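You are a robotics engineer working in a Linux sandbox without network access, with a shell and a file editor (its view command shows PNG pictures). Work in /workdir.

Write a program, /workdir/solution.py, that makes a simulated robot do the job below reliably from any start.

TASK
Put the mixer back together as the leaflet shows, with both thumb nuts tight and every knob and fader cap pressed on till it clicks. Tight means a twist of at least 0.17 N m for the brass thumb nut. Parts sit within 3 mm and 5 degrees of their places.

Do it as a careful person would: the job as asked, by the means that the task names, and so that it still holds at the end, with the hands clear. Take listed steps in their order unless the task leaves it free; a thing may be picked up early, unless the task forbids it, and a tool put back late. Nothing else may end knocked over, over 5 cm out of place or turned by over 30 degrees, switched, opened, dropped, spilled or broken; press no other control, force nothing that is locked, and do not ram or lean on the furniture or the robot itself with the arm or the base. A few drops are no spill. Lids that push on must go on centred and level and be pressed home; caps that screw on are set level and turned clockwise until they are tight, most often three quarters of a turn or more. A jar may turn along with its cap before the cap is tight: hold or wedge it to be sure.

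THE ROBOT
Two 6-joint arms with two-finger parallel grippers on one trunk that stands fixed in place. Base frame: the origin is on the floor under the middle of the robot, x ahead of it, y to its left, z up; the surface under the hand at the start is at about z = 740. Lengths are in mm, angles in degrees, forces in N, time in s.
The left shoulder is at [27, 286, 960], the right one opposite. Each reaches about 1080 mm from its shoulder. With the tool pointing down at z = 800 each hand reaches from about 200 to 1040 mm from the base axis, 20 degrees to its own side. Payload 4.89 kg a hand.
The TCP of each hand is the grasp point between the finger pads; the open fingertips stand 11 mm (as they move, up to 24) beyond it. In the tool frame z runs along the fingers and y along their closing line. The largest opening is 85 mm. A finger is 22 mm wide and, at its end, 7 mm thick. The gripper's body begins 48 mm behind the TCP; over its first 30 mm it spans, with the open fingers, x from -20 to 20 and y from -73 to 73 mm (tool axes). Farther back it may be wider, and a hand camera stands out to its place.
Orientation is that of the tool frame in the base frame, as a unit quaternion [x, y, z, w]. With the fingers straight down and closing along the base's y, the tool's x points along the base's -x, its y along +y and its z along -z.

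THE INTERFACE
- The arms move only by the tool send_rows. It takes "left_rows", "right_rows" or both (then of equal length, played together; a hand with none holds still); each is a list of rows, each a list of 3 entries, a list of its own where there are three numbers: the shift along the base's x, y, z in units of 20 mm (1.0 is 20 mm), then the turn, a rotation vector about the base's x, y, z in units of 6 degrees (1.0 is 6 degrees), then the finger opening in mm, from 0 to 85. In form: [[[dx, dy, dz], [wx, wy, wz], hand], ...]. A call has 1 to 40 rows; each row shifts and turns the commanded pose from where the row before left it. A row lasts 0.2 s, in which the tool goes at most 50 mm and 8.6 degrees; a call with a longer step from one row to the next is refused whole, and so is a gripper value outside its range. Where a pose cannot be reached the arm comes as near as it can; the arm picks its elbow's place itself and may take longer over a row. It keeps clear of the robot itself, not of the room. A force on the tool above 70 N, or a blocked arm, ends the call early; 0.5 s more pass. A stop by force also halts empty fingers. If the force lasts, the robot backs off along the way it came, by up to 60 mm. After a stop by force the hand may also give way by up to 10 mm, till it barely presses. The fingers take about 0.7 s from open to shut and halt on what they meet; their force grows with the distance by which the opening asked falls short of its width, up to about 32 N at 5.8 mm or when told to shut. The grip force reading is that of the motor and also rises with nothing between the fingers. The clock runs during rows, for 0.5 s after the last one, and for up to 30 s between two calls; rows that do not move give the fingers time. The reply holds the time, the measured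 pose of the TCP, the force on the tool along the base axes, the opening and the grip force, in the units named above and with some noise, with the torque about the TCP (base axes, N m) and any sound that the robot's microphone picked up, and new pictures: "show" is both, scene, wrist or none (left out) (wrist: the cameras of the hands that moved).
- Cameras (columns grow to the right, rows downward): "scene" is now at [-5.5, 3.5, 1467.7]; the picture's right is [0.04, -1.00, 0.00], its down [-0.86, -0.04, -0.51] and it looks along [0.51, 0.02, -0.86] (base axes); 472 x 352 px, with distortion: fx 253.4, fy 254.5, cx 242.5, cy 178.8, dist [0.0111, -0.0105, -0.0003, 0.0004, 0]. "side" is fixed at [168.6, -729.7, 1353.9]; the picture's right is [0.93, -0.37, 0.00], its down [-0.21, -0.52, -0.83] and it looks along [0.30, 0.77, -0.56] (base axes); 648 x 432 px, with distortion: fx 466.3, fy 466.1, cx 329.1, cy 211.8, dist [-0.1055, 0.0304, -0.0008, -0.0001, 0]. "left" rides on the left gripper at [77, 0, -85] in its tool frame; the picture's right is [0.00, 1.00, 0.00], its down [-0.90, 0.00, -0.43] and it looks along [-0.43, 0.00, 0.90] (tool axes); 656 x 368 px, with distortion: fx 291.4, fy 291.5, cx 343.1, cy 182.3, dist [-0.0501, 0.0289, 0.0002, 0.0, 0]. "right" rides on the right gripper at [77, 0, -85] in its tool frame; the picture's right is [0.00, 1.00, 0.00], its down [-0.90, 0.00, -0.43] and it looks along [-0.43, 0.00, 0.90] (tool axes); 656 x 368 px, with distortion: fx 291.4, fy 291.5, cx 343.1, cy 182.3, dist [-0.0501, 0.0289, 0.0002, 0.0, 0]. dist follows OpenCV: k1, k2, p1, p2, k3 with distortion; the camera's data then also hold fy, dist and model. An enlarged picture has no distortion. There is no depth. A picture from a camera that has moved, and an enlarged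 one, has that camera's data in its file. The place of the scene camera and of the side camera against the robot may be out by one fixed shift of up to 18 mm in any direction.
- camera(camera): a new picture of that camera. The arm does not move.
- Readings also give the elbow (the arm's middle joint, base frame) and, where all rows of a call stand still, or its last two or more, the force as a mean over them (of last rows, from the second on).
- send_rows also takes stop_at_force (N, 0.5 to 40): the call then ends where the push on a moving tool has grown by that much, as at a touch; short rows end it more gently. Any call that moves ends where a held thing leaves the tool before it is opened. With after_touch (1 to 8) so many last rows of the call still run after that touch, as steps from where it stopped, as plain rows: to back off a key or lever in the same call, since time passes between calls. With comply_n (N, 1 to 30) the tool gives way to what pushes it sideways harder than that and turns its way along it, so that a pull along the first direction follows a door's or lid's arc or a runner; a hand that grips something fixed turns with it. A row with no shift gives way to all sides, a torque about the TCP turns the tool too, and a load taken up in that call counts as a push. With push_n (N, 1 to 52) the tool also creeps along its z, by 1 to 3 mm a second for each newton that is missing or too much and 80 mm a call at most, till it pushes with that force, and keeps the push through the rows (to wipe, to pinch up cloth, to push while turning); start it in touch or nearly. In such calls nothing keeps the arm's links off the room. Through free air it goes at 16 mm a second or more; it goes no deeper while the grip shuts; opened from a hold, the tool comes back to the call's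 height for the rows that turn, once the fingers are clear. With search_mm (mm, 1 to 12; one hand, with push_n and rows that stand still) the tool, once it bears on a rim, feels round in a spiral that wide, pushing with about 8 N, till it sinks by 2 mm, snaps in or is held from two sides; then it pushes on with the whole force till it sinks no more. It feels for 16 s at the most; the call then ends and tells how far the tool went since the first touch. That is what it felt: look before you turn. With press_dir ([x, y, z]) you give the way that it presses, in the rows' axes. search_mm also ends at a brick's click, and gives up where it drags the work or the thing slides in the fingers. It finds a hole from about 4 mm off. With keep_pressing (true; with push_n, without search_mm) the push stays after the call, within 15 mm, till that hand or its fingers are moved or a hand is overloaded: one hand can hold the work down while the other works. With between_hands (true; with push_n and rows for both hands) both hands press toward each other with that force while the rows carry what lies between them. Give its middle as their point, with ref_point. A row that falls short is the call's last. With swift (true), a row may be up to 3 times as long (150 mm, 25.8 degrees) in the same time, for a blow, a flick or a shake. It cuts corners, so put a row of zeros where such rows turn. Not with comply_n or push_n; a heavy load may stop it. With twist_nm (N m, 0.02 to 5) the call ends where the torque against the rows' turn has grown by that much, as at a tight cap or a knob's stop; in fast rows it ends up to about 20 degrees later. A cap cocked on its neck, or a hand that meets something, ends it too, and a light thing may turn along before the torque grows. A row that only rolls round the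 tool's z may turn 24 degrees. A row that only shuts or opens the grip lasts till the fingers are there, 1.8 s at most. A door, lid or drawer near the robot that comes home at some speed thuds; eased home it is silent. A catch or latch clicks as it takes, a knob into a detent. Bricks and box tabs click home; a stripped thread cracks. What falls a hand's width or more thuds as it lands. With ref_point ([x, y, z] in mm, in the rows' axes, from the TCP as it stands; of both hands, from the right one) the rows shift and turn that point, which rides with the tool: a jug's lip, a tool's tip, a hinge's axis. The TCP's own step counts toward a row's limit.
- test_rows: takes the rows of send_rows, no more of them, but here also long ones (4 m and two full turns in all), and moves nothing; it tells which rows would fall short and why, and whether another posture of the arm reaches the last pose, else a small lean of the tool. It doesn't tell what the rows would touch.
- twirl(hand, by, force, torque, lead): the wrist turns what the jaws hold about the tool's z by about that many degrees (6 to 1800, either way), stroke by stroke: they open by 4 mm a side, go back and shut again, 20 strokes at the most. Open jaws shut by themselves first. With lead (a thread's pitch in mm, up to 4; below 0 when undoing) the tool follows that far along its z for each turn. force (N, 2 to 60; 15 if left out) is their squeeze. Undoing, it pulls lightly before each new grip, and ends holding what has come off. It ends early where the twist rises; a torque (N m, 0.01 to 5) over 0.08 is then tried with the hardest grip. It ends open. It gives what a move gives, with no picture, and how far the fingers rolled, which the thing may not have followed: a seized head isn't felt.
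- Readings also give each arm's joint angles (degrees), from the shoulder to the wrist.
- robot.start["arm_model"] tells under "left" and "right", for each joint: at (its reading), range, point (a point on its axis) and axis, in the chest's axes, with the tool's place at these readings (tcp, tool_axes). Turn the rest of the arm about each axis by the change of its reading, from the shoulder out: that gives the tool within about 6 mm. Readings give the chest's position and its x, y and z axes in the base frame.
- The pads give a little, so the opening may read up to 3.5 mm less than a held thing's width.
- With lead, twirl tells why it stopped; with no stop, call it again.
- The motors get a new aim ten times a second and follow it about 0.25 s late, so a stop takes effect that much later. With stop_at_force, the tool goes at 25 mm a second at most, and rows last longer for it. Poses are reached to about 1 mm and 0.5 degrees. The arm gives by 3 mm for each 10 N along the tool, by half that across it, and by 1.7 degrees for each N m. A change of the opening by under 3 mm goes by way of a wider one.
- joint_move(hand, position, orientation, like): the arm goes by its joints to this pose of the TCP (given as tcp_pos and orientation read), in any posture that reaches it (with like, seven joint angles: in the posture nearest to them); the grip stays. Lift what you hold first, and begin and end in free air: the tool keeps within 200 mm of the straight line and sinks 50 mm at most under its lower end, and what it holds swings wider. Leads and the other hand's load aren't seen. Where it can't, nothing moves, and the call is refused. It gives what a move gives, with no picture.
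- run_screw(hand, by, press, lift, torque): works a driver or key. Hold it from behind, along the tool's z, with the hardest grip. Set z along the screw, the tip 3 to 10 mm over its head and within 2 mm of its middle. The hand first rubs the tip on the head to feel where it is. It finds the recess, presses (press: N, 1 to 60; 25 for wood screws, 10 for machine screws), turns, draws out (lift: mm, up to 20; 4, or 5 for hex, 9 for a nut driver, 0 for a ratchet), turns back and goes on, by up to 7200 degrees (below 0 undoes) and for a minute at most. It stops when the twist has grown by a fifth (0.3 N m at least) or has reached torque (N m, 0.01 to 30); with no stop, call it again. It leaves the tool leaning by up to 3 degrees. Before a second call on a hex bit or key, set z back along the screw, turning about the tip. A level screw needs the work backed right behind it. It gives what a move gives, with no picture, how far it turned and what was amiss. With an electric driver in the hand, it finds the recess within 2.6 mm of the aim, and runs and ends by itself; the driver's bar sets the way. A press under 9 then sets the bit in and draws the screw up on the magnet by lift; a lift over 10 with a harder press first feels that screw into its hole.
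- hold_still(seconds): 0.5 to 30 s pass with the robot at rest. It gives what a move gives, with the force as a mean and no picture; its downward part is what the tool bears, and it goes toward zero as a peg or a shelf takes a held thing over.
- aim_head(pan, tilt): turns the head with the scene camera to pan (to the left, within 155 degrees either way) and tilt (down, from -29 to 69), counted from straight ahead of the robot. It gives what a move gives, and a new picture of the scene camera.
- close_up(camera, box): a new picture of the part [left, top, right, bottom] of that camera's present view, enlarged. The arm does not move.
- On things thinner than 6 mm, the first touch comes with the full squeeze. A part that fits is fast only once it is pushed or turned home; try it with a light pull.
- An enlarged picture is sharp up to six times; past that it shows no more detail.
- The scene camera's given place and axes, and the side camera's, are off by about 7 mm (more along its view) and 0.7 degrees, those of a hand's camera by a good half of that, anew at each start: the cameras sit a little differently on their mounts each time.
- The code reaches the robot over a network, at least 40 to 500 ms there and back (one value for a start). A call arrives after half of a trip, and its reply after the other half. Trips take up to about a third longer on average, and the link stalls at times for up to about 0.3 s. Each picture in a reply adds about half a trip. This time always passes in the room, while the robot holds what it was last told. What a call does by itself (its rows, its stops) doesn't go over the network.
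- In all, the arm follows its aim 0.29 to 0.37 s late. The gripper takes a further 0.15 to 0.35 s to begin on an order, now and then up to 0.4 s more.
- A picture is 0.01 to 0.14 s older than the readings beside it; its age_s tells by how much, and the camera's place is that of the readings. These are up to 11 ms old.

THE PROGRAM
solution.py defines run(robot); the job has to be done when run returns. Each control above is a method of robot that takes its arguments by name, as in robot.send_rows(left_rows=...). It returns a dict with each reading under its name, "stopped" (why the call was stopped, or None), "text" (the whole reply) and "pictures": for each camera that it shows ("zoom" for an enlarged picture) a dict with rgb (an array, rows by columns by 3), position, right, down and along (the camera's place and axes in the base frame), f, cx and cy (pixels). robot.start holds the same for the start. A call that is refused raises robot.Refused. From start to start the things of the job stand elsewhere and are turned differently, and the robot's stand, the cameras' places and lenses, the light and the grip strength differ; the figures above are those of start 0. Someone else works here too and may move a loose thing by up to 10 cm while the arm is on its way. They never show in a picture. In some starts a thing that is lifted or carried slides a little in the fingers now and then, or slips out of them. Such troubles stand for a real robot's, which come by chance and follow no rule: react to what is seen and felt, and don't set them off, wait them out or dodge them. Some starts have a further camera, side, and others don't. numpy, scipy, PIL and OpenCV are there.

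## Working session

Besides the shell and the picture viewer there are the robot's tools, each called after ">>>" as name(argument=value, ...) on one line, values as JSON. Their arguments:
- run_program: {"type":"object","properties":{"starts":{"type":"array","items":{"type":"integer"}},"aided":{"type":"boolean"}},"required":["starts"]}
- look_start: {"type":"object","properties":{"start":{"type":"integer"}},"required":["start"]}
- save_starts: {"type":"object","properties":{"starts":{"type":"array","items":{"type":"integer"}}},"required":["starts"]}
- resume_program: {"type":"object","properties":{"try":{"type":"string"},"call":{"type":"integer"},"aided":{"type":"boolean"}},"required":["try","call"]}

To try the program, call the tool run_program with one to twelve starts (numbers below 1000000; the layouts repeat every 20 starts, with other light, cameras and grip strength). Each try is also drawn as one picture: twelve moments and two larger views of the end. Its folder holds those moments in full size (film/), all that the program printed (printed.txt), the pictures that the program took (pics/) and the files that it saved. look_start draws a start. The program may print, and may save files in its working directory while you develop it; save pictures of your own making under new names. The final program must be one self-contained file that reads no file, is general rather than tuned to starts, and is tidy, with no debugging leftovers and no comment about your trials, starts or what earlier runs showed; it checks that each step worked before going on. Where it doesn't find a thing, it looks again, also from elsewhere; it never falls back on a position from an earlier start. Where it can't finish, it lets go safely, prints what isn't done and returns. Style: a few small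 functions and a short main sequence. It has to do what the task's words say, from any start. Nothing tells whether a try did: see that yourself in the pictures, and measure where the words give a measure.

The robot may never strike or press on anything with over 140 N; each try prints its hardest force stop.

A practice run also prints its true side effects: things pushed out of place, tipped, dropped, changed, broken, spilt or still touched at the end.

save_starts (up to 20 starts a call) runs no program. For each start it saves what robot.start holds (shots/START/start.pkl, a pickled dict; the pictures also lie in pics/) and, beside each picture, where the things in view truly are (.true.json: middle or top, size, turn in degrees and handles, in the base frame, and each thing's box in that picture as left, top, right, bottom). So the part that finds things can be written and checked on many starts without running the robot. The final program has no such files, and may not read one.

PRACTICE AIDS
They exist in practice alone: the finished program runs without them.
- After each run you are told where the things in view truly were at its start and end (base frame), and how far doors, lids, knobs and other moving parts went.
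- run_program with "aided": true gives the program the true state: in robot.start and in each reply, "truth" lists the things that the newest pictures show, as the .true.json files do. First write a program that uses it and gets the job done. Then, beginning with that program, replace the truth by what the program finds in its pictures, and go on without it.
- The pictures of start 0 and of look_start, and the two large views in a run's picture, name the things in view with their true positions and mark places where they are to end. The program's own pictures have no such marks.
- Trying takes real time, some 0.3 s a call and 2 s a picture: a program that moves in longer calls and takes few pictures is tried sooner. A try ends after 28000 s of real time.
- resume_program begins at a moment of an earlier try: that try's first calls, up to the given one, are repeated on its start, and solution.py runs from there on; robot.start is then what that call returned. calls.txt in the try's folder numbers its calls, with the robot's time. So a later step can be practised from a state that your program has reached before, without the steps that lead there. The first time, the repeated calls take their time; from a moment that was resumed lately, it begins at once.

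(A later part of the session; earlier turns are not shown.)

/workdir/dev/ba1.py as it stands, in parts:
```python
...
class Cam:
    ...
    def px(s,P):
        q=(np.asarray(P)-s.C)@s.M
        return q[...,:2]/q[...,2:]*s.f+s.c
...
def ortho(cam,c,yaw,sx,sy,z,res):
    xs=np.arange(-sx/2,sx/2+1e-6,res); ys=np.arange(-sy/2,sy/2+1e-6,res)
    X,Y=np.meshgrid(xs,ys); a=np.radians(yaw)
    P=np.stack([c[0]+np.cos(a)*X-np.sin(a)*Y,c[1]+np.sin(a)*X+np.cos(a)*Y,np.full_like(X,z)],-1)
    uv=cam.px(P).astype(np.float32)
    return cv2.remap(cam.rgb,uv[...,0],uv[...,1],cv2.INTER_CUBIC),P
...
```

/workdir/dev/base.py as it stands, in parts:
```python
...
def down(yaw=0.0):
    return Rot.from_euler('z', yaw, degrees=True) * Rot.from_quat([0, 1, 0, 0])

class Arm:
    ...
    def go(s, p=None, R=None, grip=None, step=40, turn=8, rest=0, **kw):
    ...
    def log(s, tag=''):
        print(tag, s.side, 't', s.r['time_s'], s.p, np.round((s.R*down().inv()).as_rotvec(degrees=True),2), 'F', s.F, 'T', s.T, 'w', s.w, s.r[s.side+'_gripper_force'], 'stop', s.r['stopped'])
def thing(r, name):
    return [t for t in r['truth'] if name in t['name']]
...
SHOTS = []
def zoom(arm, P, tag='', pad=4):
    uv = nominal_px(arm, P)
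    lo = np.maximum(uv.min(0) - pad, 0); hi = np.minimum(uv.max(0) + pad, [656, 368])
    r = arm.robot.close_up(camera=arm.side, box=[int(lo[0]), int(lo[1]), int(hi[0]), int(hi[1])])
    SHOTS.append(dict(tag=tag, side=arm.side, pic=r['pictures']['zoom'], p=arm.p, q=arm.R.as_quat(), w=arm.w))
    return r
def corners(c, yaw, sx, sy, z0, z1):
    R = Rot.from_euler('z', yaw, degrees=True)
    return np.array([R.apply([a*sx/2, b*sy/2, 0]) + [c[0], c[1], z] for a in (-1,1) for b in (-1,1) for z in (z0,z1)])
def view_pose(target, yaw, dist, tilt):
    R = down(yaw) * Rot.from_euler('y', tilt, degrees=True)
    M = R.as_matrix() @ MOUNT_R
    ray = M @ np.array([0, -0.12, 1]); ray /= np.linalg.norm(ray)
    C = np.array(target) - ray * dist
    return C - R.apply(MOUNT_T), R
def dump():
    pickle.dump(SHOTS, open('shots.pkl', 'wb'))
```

>>> run_program(starts=[0], aided=true)

```text
start 0: the program ran to its end; ended at 103 s after 51 calls; force stops 0; side effects: none; picture: runs/005_start0/film.png
truly, at the start (base frame, mm): open mixer middle [424.0, 18.0, 770.0], turned 179.0 degrees; mixer faceplate middle [450.0, 265.0, 751.0], turned -85.0 degrees; brass thumb nut middle [677.0, -229.0, 747.0], turned -30.0 degrees; brass thumb nut middle [561.0, -244.0, 747.0], turned -92.0 degrees; red mixer knob middle [267.0, 102.0, 749.0], turned -161.0 degrees; red mixer knob middle [303.0, -179.0, 749.0], turned -179.0 degrees; red mixer knob middle [222.0, -153.0, 749.0], turned 157.0 degrees; red mixer knob middle [359.0, -147.0, 749.0], turned -145.0 degrees; blue mixer knob middle [625.0, -146.0, 749.0], turned 62.0 degrees; blue mixer knob middle [217.0, -263.0, 749.0], turned 10.0 degrees; blue mixer knob middle [583.0, -36.0, 749.0], turned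 -50.0 degrees; blue mixer knob middle [424.0, -159.0, 749.0], turned 38.0 degrees; green mixer knob middle [281.0, -92.0, 749.0], turned 104.0 degrees; green mixer knob middle [559.0, -204.0, 749.0], turned -134.0 degrees; green mixer knob middle [488.0, -145.0, 749.0], turned 84.0 degrees; green mixer knob middle [496.0, -180.0, 749.0], turned 11.0 degrees
truly, at the end (base frame, mm): open mixer middle [424.0, 18.0, 770.0], turned 179.0 degrees; mixer faceplate middle [450.0, 265.0, 751.0], turned -85.0 degrees; brass thumb nut middle [677.0, -229.0, 747.0], turned -30.0 degrees; brass thumb nut middle [561.0, -244.0, 747.0], turned -92.0 degrees; red mixer knob middle [267.0, 102.0, 749.0], turned -161.0 degrees; red mixer knob middle [303.0, -179.0, 749.0], turned -179.0 degrees; red mixer knob middle [222.0, -153.0, 749.0], turned 157.0 degrees; red mixer knob middle [359.0, -147.0, 749.0], turned -145.0 degrees; blue mixer knob middle [625.0, -146.0, 749.0], turned 62.0 degrees; blue mixer knob middle [217.0, -263.0, 749.0], turned 10.0 degrees; blue mixer knob middle [583.0, -36.0, 749.0], turned -50.0 degrees; blue mixer knob middle [424.0, -159.0, 749.0], turned 38.0 degrees; green mixer knob middle [281.0, -92.0, 749.0], turned 104.0 degrees; green mixer knob middle [559.0, -204.0, 749.0], turned -134.0 degrees; green mixer knob middle [488.0, -145.0, 749.0], turned 84.0 degrees; green mixer knob middle [496.0, -180.0, 749.0], turned 11.0 degrees
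 -0.5] T [ 0.01 -0.02 -0.01] w 85.4 0.1 stop None
[450.  261.8 893.8]
 left t 23.4 [451.4 263.  894.4] [ 0.38 -0.   90.4 ] F [-0.1 -0.9  0.4] T [-0.01  0.02  0.03] w 85.4 0.1 stop None
[ 450.   213.7 1035.9]
 left t 26.4 [ 448.4  213.6 1036.9] [-0.25  0.13 89.84] F [-0.5  1.2 -0.5] T [ 0.    0.02 -0.03] w 85.4 0.0 stop None
[580.  281.  931.7]
 left t 34.6 [579.4 281.  931.2] [  0.    -0.13 -89.68] F [0.7 0.  0.4] T [-0.02  0.02  0.  ] w 85.4 0.0 stop None
[320.  281.  931.7]
 left t 38.3 [319.6 282.  930.6] [ -0.13  -0.13 -90.16] F [-0.6 -1.   0.1] T [0.01 0.   0.04] w 85.4 0.1 stop None
[450.  268.2 893.8]
 left t 41.3 [450.6 266.2 896. ] [  0.     0.   -90.16] F [ 0.   0.7 -0.4] T [0.   0.01 0.02] w 85.4 0.1 stop None
[450.  215.2 925.7]
 left t 44.2 [449.9 214.9 925.7] [ 15.85  15.85 -88.82] F [-0.2 -0.6  0.2] T [0.   0.03 0.05] w 85.4 0.1 stop None
[500.7 265.  965.7]
 left t 48.8 [500.6 266.1 964. ] [ 0.   20.04  0.  ] F [ 0.9  0.2 -0.4] T [ 0.    0.02 -0.02] w 85.4 0.1 stop None
[421.2  95.  969.6]
 right t 57.1 [420.8  96.6 968. ] [-0.46  0.    0.  ] F [ 0.2 -0.3  0.9] T [ 0.02  0.01 -0.03] w 85.1 0.0 stop None
[421.2 265.  969.6]
 right t 60.3 [417.8 263.6 968.7] [ 0.11  0.11 -0.11] F [-0.2 -1.  -0.4] T [0.01 0.01 0.01] w 85.1 0.0 stop None
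[320.  249.  931.7]
 right t 65.0 [322.2 250.3 932.4] [ 0.13  0.13 90.32] F [ 0.1 -0.5  0.4] T [-0.02  0.03  0.02] w 85.1 0.1 stop None
[580.  249.  931.7]
 right t 68.5 [579.1 248.7 931. ] [-0.13 -0.13 89.68] F [-0.6 -0.6  0.5] T [ 0.01 -0.01 -0.01] w 85.1 0.0 stop None
[450.  261.8 893.8]
 right t 71.5 [449.9 262.8 896.1] [ 0.13  0.13 90.16] F [-0.4  0.1  0.8] T [-0.01  0.02 -0.02] w 85.1 0.0 stop None
[ 450.   213.7 1035.9]
 right t 74.6 [ 450.8  212.1 1034.1] [-0.13  0.   89.68] F [-0.1  0.3 -0.1] T [-0.01  0.   -0.02] w 85.1 0.1 stop None
[580.  281.  931.7]
 right t 82.8 [579.8 281.5 931. ] [  0.     0.   -89.84] F [-0.2 -0.5  0. ] T [0.   0.01 0.01] w 85.1 0.1 stop None
[320.  281.  931.7]
 right t 86.5 [319.5 280.2 932.5] [  0.     0.   -89.68] F [0.1 0.  0.1] T [0.02 0.   0.02] w 85.1 0.0 stop None
[450.  268.2 893.8]
 right t 89.5 [449.4 267.7 893.4] [  0.     0.   -90.16] F [-0.6 -0.1 -0.3] T [ 0.01 -0.02  0.01] w 85.1 0.1 stop None
[450.  215.2 925.7]
 right t 92.3 [451.3 217.  926. ] [ 15.98  15.6  -89.23] F [0.  0.2 0.5] T [ 0.05 -0.04  0.  ] w 85.1 0.0 stop None
[500.7 265.  965.7]
 right t 96.9 [500.5 263.8 965.6] [-0.12 20.17 -0.12] F [-0.2  0.2 -0.1] T [-0.01  0.03  0.01] w 85.1 0.0 stop None
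```

```bash
cd /workdir; cat > dev/ba2.py <<'EOF'
import sys; sys.path.insert(0,'dev')
from ba1 import *
np.set_printoptions(suppress=True,linewidth=150)
S=pickle.load(open('runs/004_start0/shots.pkl','rb'))+pickle.load(open('runs/005_start0/shots.pkl','rb'))
ref=np.array([[0,-111],[0,111]]+[[x,y] for y in (10,43,76) for x in (-57,-19,19,57)],float)
a=np.radians(-85); R2=np.array([[np.cos(a),-np.sin(a)],[np.sin(a),np.cos(a)]])
for side in ('left','right'):
    O=[]
    for k,s in enumerate(S):
        if s['tag']!='plate' or s['side']!=side: continue
        cam=Cam(s['pic'])
        im,P=ortho(cam,[450,265],-85,190,276,743,0.25)
        g=im.astype(np.float32).mean(2)
        bg=cv2.morphologyEx(cv2.GaussianBlur(g,(0,0),3),cv2.MORPH_CLOSE,np.ones((61,61)))
        d=1-g/np.maximum(bg,1)
        n,lab,st,ce=cv2.connectedComponentsWithStats((d>0.2).astype(np.uint8))
        for i in range(1,n):
            if 500<st[i,4]<1300 and abs(st[i,2]-st[i,3])<5 and st[i,4]>0.73*st[i,2]*st[i,3]:
                loc=ce[i]*0.25-[95,138]
                W=np.r_[R2@loc+[450,265],743]
                dd=np.linalg.norm(ref-loc,axis=1)
                if dd.min()<12: O.append((k,dd.argmin(),cam.px(W)))
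    for usef in (0,1):
        def res(x):
            cal=x[:7].copy(); cal[6]*=usef; z=x[7]; W=np.c_[x[8:].reshape(-1,2),np.full(len(ref),z)]
            cams={k:Cam(S[k]['pic'],cal) for k in set(o[0] for o in O)}
            return np.concatenate([cams[k].px(W[j])-uv for k,j,uv in O])
        x0=np.r_[np.zeros(7),743,(ref@R2.T+[450,265]).ravel()]
        r=least_squares(res,x0,loss='soft_l1',f_scale=0.5)
        cov=np.linalg.pinv(r.jac.T@r.jac)*np.mean(r.fun**2)
        print(side,'cal',np.round(r.x[:8],3),'sd',np.round(np.sqrt(np.diag(cov))[:8],3),'rms',np.sqrt(np.mean(r.fun**2)))
        W=r.x[8:].reshape(-1,2); c=W[:2].mean(0); v=W[1]-W[0]; yaw=np.arctan2(v[1],v[0])-np.pi/2
        print(c,np.degrees(yaw)); Rr=np.array([[np.cos(yaw),-np.sin(yaw)],[np.sin(yaw),np.cos(yaw)]])
        print(np.round((W-c)@Rr,2).tolist())
    f=r.fun.reshape(-1,2)
    for k in sorted(set(o[0] for o in O)):
        m=np.array([o[0]==k for o in O]); print(k,m.sum(),f[m].mean(0).round(2),f[m].std(0).round(2))
EOF
python3 dev/ba2.py
```

```text
left cal [  1.637   1.685   3.297  -0.076   0.21   -0.108  -3.108 742.483] sd [0.069 0.079 0.08  0.014 0.012 0.007 0.    0.074] rms 0.29508356300083166
[449.17014153 266.45426588] -84.52656978640653
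[[-0.0, -110.56], [-0.0, 110.56], [-57.03, 10.5], [-19.01, 10.49], [19.01, 10.46], [57.03, 10.44], [-57.03, 43.53], [-19.01, 43.51], [19.01, 43.5], [57.03, 43.48], [-57.03, 76.56], [-19.01, 76.54], [19.01, 76.53], [57.04, 76.51]]
left cal [  1.626   1.745   2.466  -0.065   0.211  -0.108   0.294 742.47 ] sd [0.067 0.081 0.253 0.014 0.011 0.007 0.085 0.074] rms 0.29279075713877095
[449.16178571 266.45590206] -84.52649894186219
[[0.0, -110.55], [0.0, 110.55], [-57.03, 10.51], [-19.01, 10.5], [19.01, 10.48], [57.04, 10.46], [-57.03, 43.53], [-19.01, 43.52], [19.01, 43.51], [57.04, 43.49], [-57.03, 76.56], [-19.0, 76.54], [19.01, 76.53], [57.05, 76.52]]
0 14 [0.35 0.16] [0.05 0.1 ]
1 14 [0.12 0.16] [0.04 0.05]
2 14 [-0.08 -0.25] [0.06 0.09]
3 14 [ 0.15 -0.32] [0.06 0.09]
4 14 [0.26 0.05] [0.03 0.04]
5 14 [0.26 0.08] [0.04 0.04]
6 14 [0.23 0.33] [0.05 0.05]
7 14 [-0.05  0.07] [0.13 0.15]
8 14 [-0.1 -0.1] [0.04 0.05]
16 14 [-0.04  0.17] [0.03 0.07]
17 14 [0.41 0.06] [0.05 0.03]
18 14 [ 0.23 -0.07] [0.04 0.04]
19 14 [-0.26 -0.12] [0.07 0.03]
20 14 [0.31 0.06] [0.12 0.1 ]
21 14 [-0.53 -0.02] [0.04 0.03]
22 14 [-0.01  0.04] [0.13 0.12]
23 14 [-0.27 -0.06] [0.16 0.09]
24 14 [-0.8 -0.3] [0.16 0.11]
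25 14 [-0.38  0.72] [0.11 0.18]
26 14 [ 0.51 -0.35] [0.09 0.07]
27 14 [ 0.04 -0.01] [0.08 0.04]
right cal [  0.723   1.762  -5.326  -0.343   0.475  -0.022 -32.081 742.31 ] sd [0.052 0.076 0.085 0.012 0.009 0.006 0.    0.09 ] rms 0.22282418173574986
[449.38027323 264.65684118] -84.50396634859068
[[-0.0, -110.44], [0.0, 110.44], [-56.97, 10.47], [-18.98, 10.46], [19.01, 10.44], [56.98, 10.44], [-56.98, 43.45], [-18.99, 43.44], [19.0, 43.43], [56.98, 43.41], [-56.99, 76.45], [-18.99, 76.44], [19.0, 76.43], [56.99, 76.41]]
right cal [  0.718   1.799  -5.958  -0.334   0.475  -0.022   0.224 742.294] sd [0.051 0.075 0.209 0.012 0.008 0.006 0.068 0.088] rms 0.21802580817520872
[449.37781149 264.65797552] -84.50441754319385
[[0.0, -110.44], [0.0, 110.44], [-56.98, 10.47], [-18.98, 10.46], [19.01, 10.44], [56.99, 10.44], [-56.99, 43.46], [-18.99, 43.44], [19.0, 43.43], [56.98, 43.42], [-57.0, 76.46], [-18.99, 76.44], [19.0, 76.44], [56.99, 76.42]]
28 14 [ 0.26 -0.05] [0.08 0.07]
29 14 [0.08 0.01] [0.03 0.04]
30 14 [-0.19 -0.12] [0.08 0.07]
31 14 [-0.17  0.24] [0.13 0.09]
32 14 [-0.07 -0.19] [0.06 0.09]
33 14 [0.08 0.07] [0.03 0.04]
34 14 [0.05 0.12] [0.1 0.1]
35 14 [-0.17 -0.16] [0.21 0.15]
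36 14 [-0.17  0.05] [0.04 0.07]
37 14 [0.22 0.24] [0.07 0.06]
38 14 [ 0.42 -0.48] [0.05 0.05]
```

```bash
cd /workdir; cat > dev/geo1.py <<'EOF'
import sys; sys.path.insert(0,'dev')
from ba1 import *
np.set_printoptions(suppress=True,linewidth=150)
S=[s for s in pickle.load(open('runs/004_start0/shots.pkl','rb')) if s['tag']=='mixer']
cal=np.array([1.637,1.685,3.297,-0.076,0.21,-0.108,0])
cams=[Cam(s['pic'],cal) for s in S]
# plane sweep
zs=np.arange(750,806,0.5)
cost=[];imgs=[]
for z in zs:
    ims=np.array([ortho(c,[424,18],179,220,290,z,0.4)[0] for c in cams]).astype(np.float32)
    g=np.log(ims+8); g=np.array([x-cv2.GaussianBlur(x,(0,0),6) for x in g])
    med=np.median(g,0); cost.append(cv2.GaussianBlur(np.abs(g-med).mean((0,3)),(0,0),2.5)); imgs.append(np.median(ims,0))
cost=np.array(cost); k=cost.argmin(0); Z=zs[k]
imgs=np.array(imgs)
out=[]
for z in (757,770,778,788,794,800):
    im=imgs[np.argmin(abs(zs-z))].astype(np.uint8)[::-1].copy(); cv2.putText(im,str(z),(5,20),0,0.7,(255,255,0),2); out.append(im)
cv2.imwrite('pics/a.png',np.vstack([np.hstack(out[:3]),np.hstack(out[3:])])[...,::-1])
def zat(x,y): 
    i,j=int((y+145)/0.4),int((x+110)/0.4); return Z[i,j]
for n,(x,y) in dict(stud=(0,110.5),stud2=(0,-110.5),shaft=(19,43.5),shaft2=(-57,10.5),board=(38,-20),cheek=(90,0),cheek2=(-90,50),fader=(19,-45)).items():
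    print(n,[zat(x+dx,y+dy) for dx in(-2,0,2) for dy in (-2,0,2)])
EOF
python3 dev/geo1.py
```

```text
stud [np.float64(792.0), np.float64(787.5), np.float64(805.5), np.float64(784.5), np.float64(750.0), np.float64(805.5), np.float64(750.0), np.float64(750.0), np.float64(805.5)]
stud2 [np.float64(784.0), np.float64(750.0), np.float64(750.0), np.float64(798.0), np.float64(750.0), np.float64(750.0), np.float64(750.0), np.float64(750.0), np.float64(750.5)]
shaft [np.float64(799.0), np.float64(799.0), np.float64(803.0), np.float64(798.5), np.float64(799.0), np.float64(805.5), np.float64(750.0), np.float64(801.5), np.float64(805.5)]
shaft2 [np.float64(798.5), np.float64(799.5), np.float64(750.0), np.float64(798.5), np.float64(799.0), np.float64(781.5), np.float64(750.0), np.float64(750.0), np.float64(750.0)]
board [np.float64(772.0), np.float64(771.5), np.float64(770.5), np.float64(771.0), np.float64(771.0), np.float64(771.0), np.float64(800.0), np.float64(804.0), np.float64(771.0)]
cheek [np.float64(781.5), np.float64(781.5), np.float64(781.5), np.float64(779.5), np.float64(779.5), np.float64(780.0), np.float64(774.5), np.float64(774.5), np.float64(775.0)]
cheek2 [np.float64(781.5), np.float64(781.0), np.float64(781.0), np.float64(783.0), np.float64(782.5), np.float64(782.0), np.float64(789.5), np.float64(789.5), np.float64(789.5)]
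fader [np.float64(780.5), np.float64(782.0), np.float64(782.5), np.float64(783.5), np.float64(784.5), np.float64(784.0), np.float64(787.0), np.float64(786.5), np.float64(787.0)]
```

View /workdir/pics/a.png

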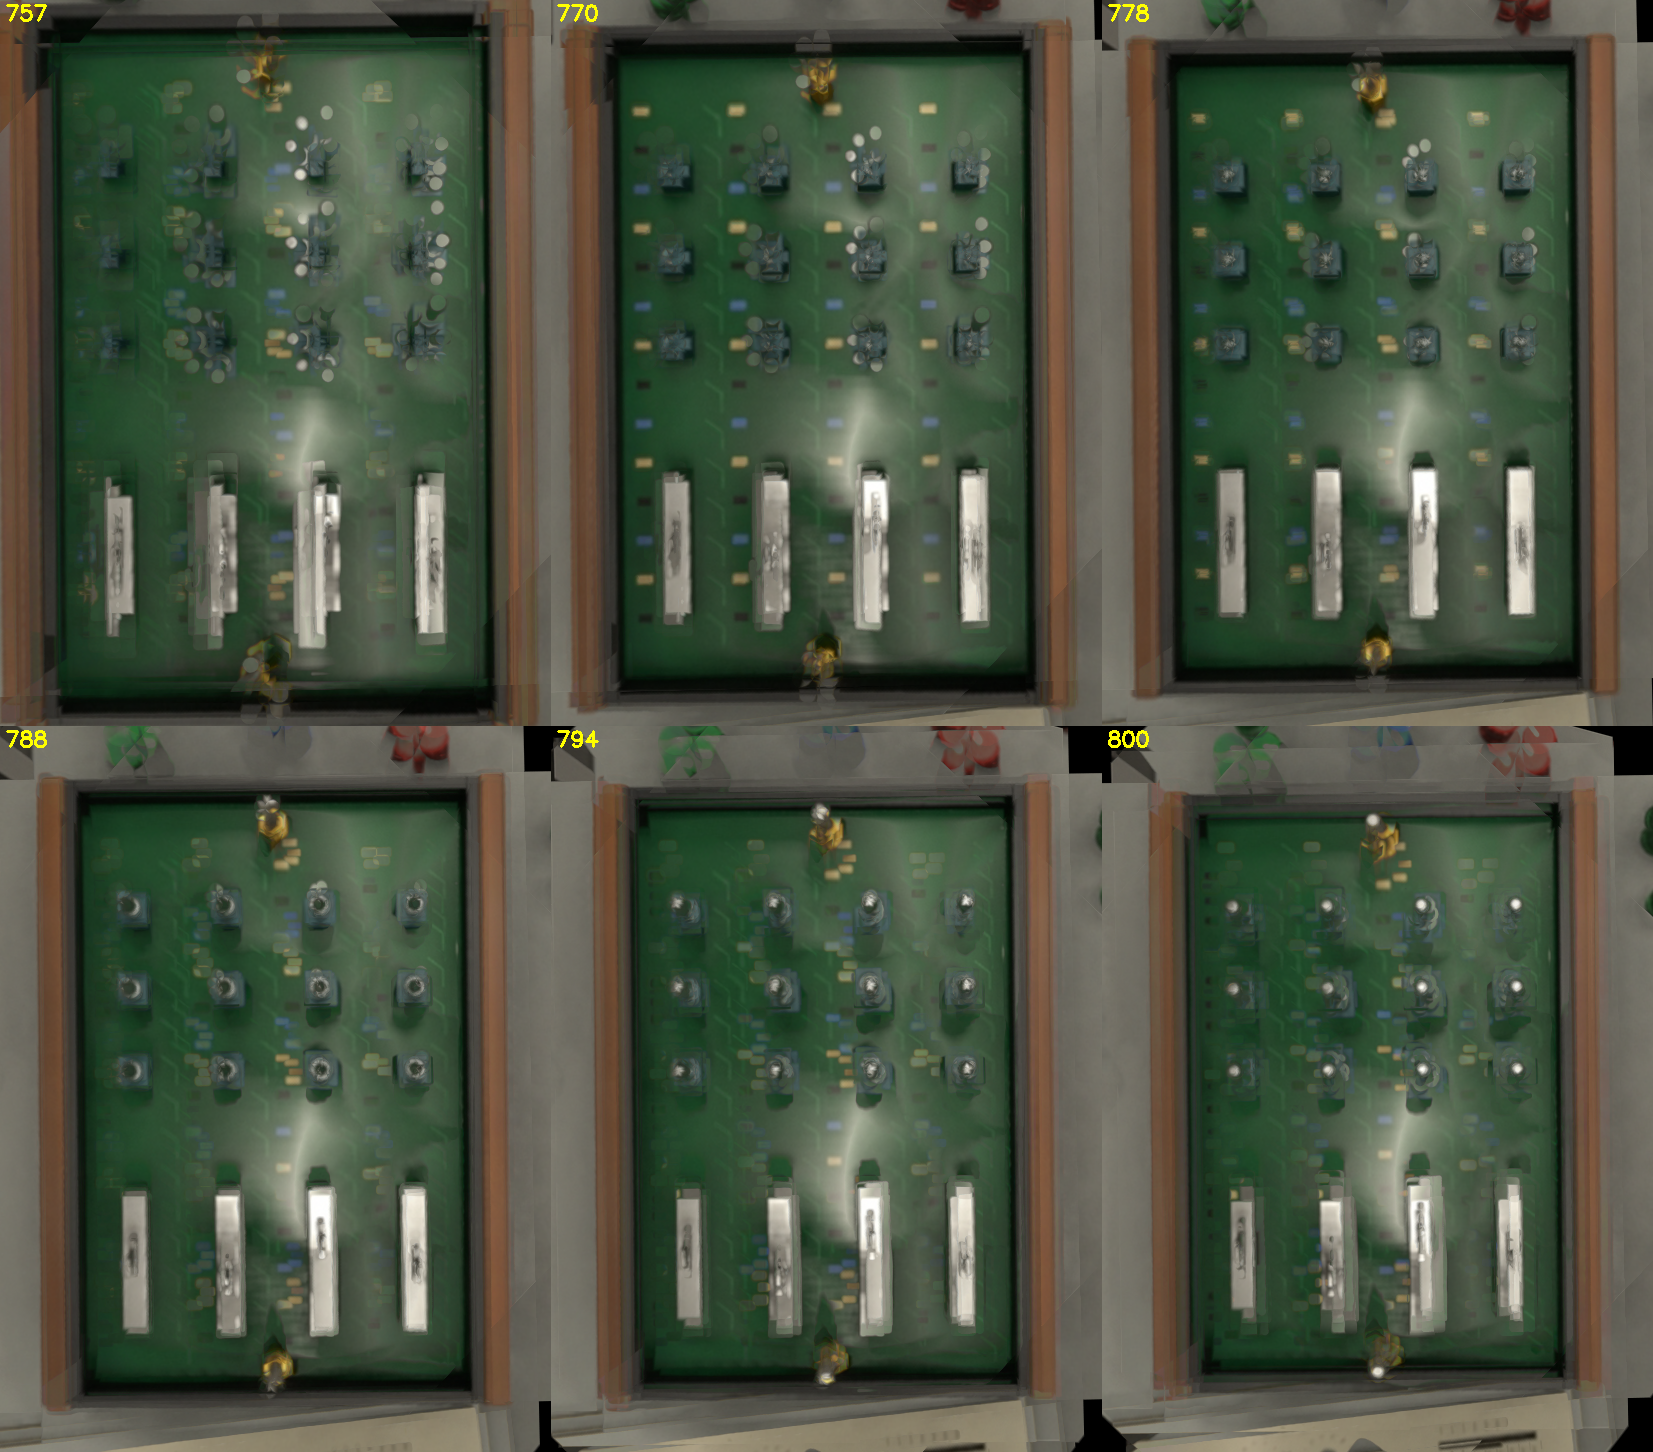

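```bash
cd /workdir; cat dev/base.py > solution.py; cat >> solution.py <<'EOF'
def scene_zoom(robot, pic, P, tag):
    q = (np.array(P) - pic['position']) @ np.array([pic['right'], pic['down'], pic['along']]).T
    uv = q[:, :2] / q[:, 2:] * pic['f'] + [pic['cx'], pic['cy']]
    lo = np.maximum(uv.min(0), 0); hi = np.minimum(uv.max(0), [472, 352])
    r = robot.close_up(camera='scene', box=[int(lo[0]), int(lo[1]), int(hi[0]), int(hi[1])])
    SHOTS.append(dict(tag=tag, side='scene', pic=r['pictures']['zoom']))
def run(robot):
    L, Rr = Arm(robot,'left'), Arm(robot,'right')
    tr = robot.start['truth']; json.dump(tr, open('truth.json','w'))
    m = thing(robot.start,'open mixer')[0]; pl = thing(robot.start,'faceplate')[0]
    M = np.array(m['centre']); c = np.array([pl['centre'][0],pl['centre'][1],742])
    Rr.go([420, -560, 1120], step=50); L.go([420, 640, 1120], step=50)
    pic = robot.camera(camera='scene')['pictures']['scene']; SHOTS.append(dict(tag='scene', side='scene', pic=pic))
    scene_zoom(robot, pic, corners(M+[260,40,0],0,200,440,740,980), 'leaflet')
    scene_zoom(robot, pic, corners(M+[0,110,0],0,380,560,740,741), 'bench')
    pc = corners(pl['centre'], pl['yaw'], 130, 236, 740, 745)
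    mc = corners(m['centre'], m['yaw'], 192, 260, 770, 800)
    for yaw, dist, tilt, off in [(0,340,0,(0,0,0)),(-80,290,0,(-90,0,0)),(80,290,0,(-90,0,0))]:
        p, R = view_pose(c+off, yaw, dist, tilt)
        L.go(p, R, rest=2, step=50); zoom(L, pc, 'plate')
    for yaw, dist, tilt in [(0,330,0),(-80,260,0)]:
        p, R = view_pose([M[0]-(20 if yaw else 0),M[1],785], yaw, dist, tilt)
        L.go(p, R, rest=2, step=50); zoom(L, mc, 'mixer')
    L.go([420, 640, 1120], down(0), step=50)
    for off in [(110,-80),(110,-280),(-120,-280),(-120,-60)]:
        t = np.array([M[0]+off[0], M[1]+off[1], 750])
        p, R = view_pose(t, 0, 380, 0)
        Rr.go(p, R, rest=2, step=50); zoom(Rr, corners(t,0,260,400,750,751), 'parts')
    seen = set()
    for t in tr:
        if ('knob' in t['name'] or 'nut' in t['name']) and t['name'] not in seen and 330 < t['centre'][0] < min(M[0]+100, 850) and t['centre'][1] < M[1]-140:
            seen.add(t['name']); P = np.array(t['centre'])
            Rr.go([P[0],P[1],820], down(0), rest=2, step=50, grip=40); zoom(Rr, corners(P,0,50,90,740,760), t['name'])
    dump()
EOF
```

```text
(no output)
```

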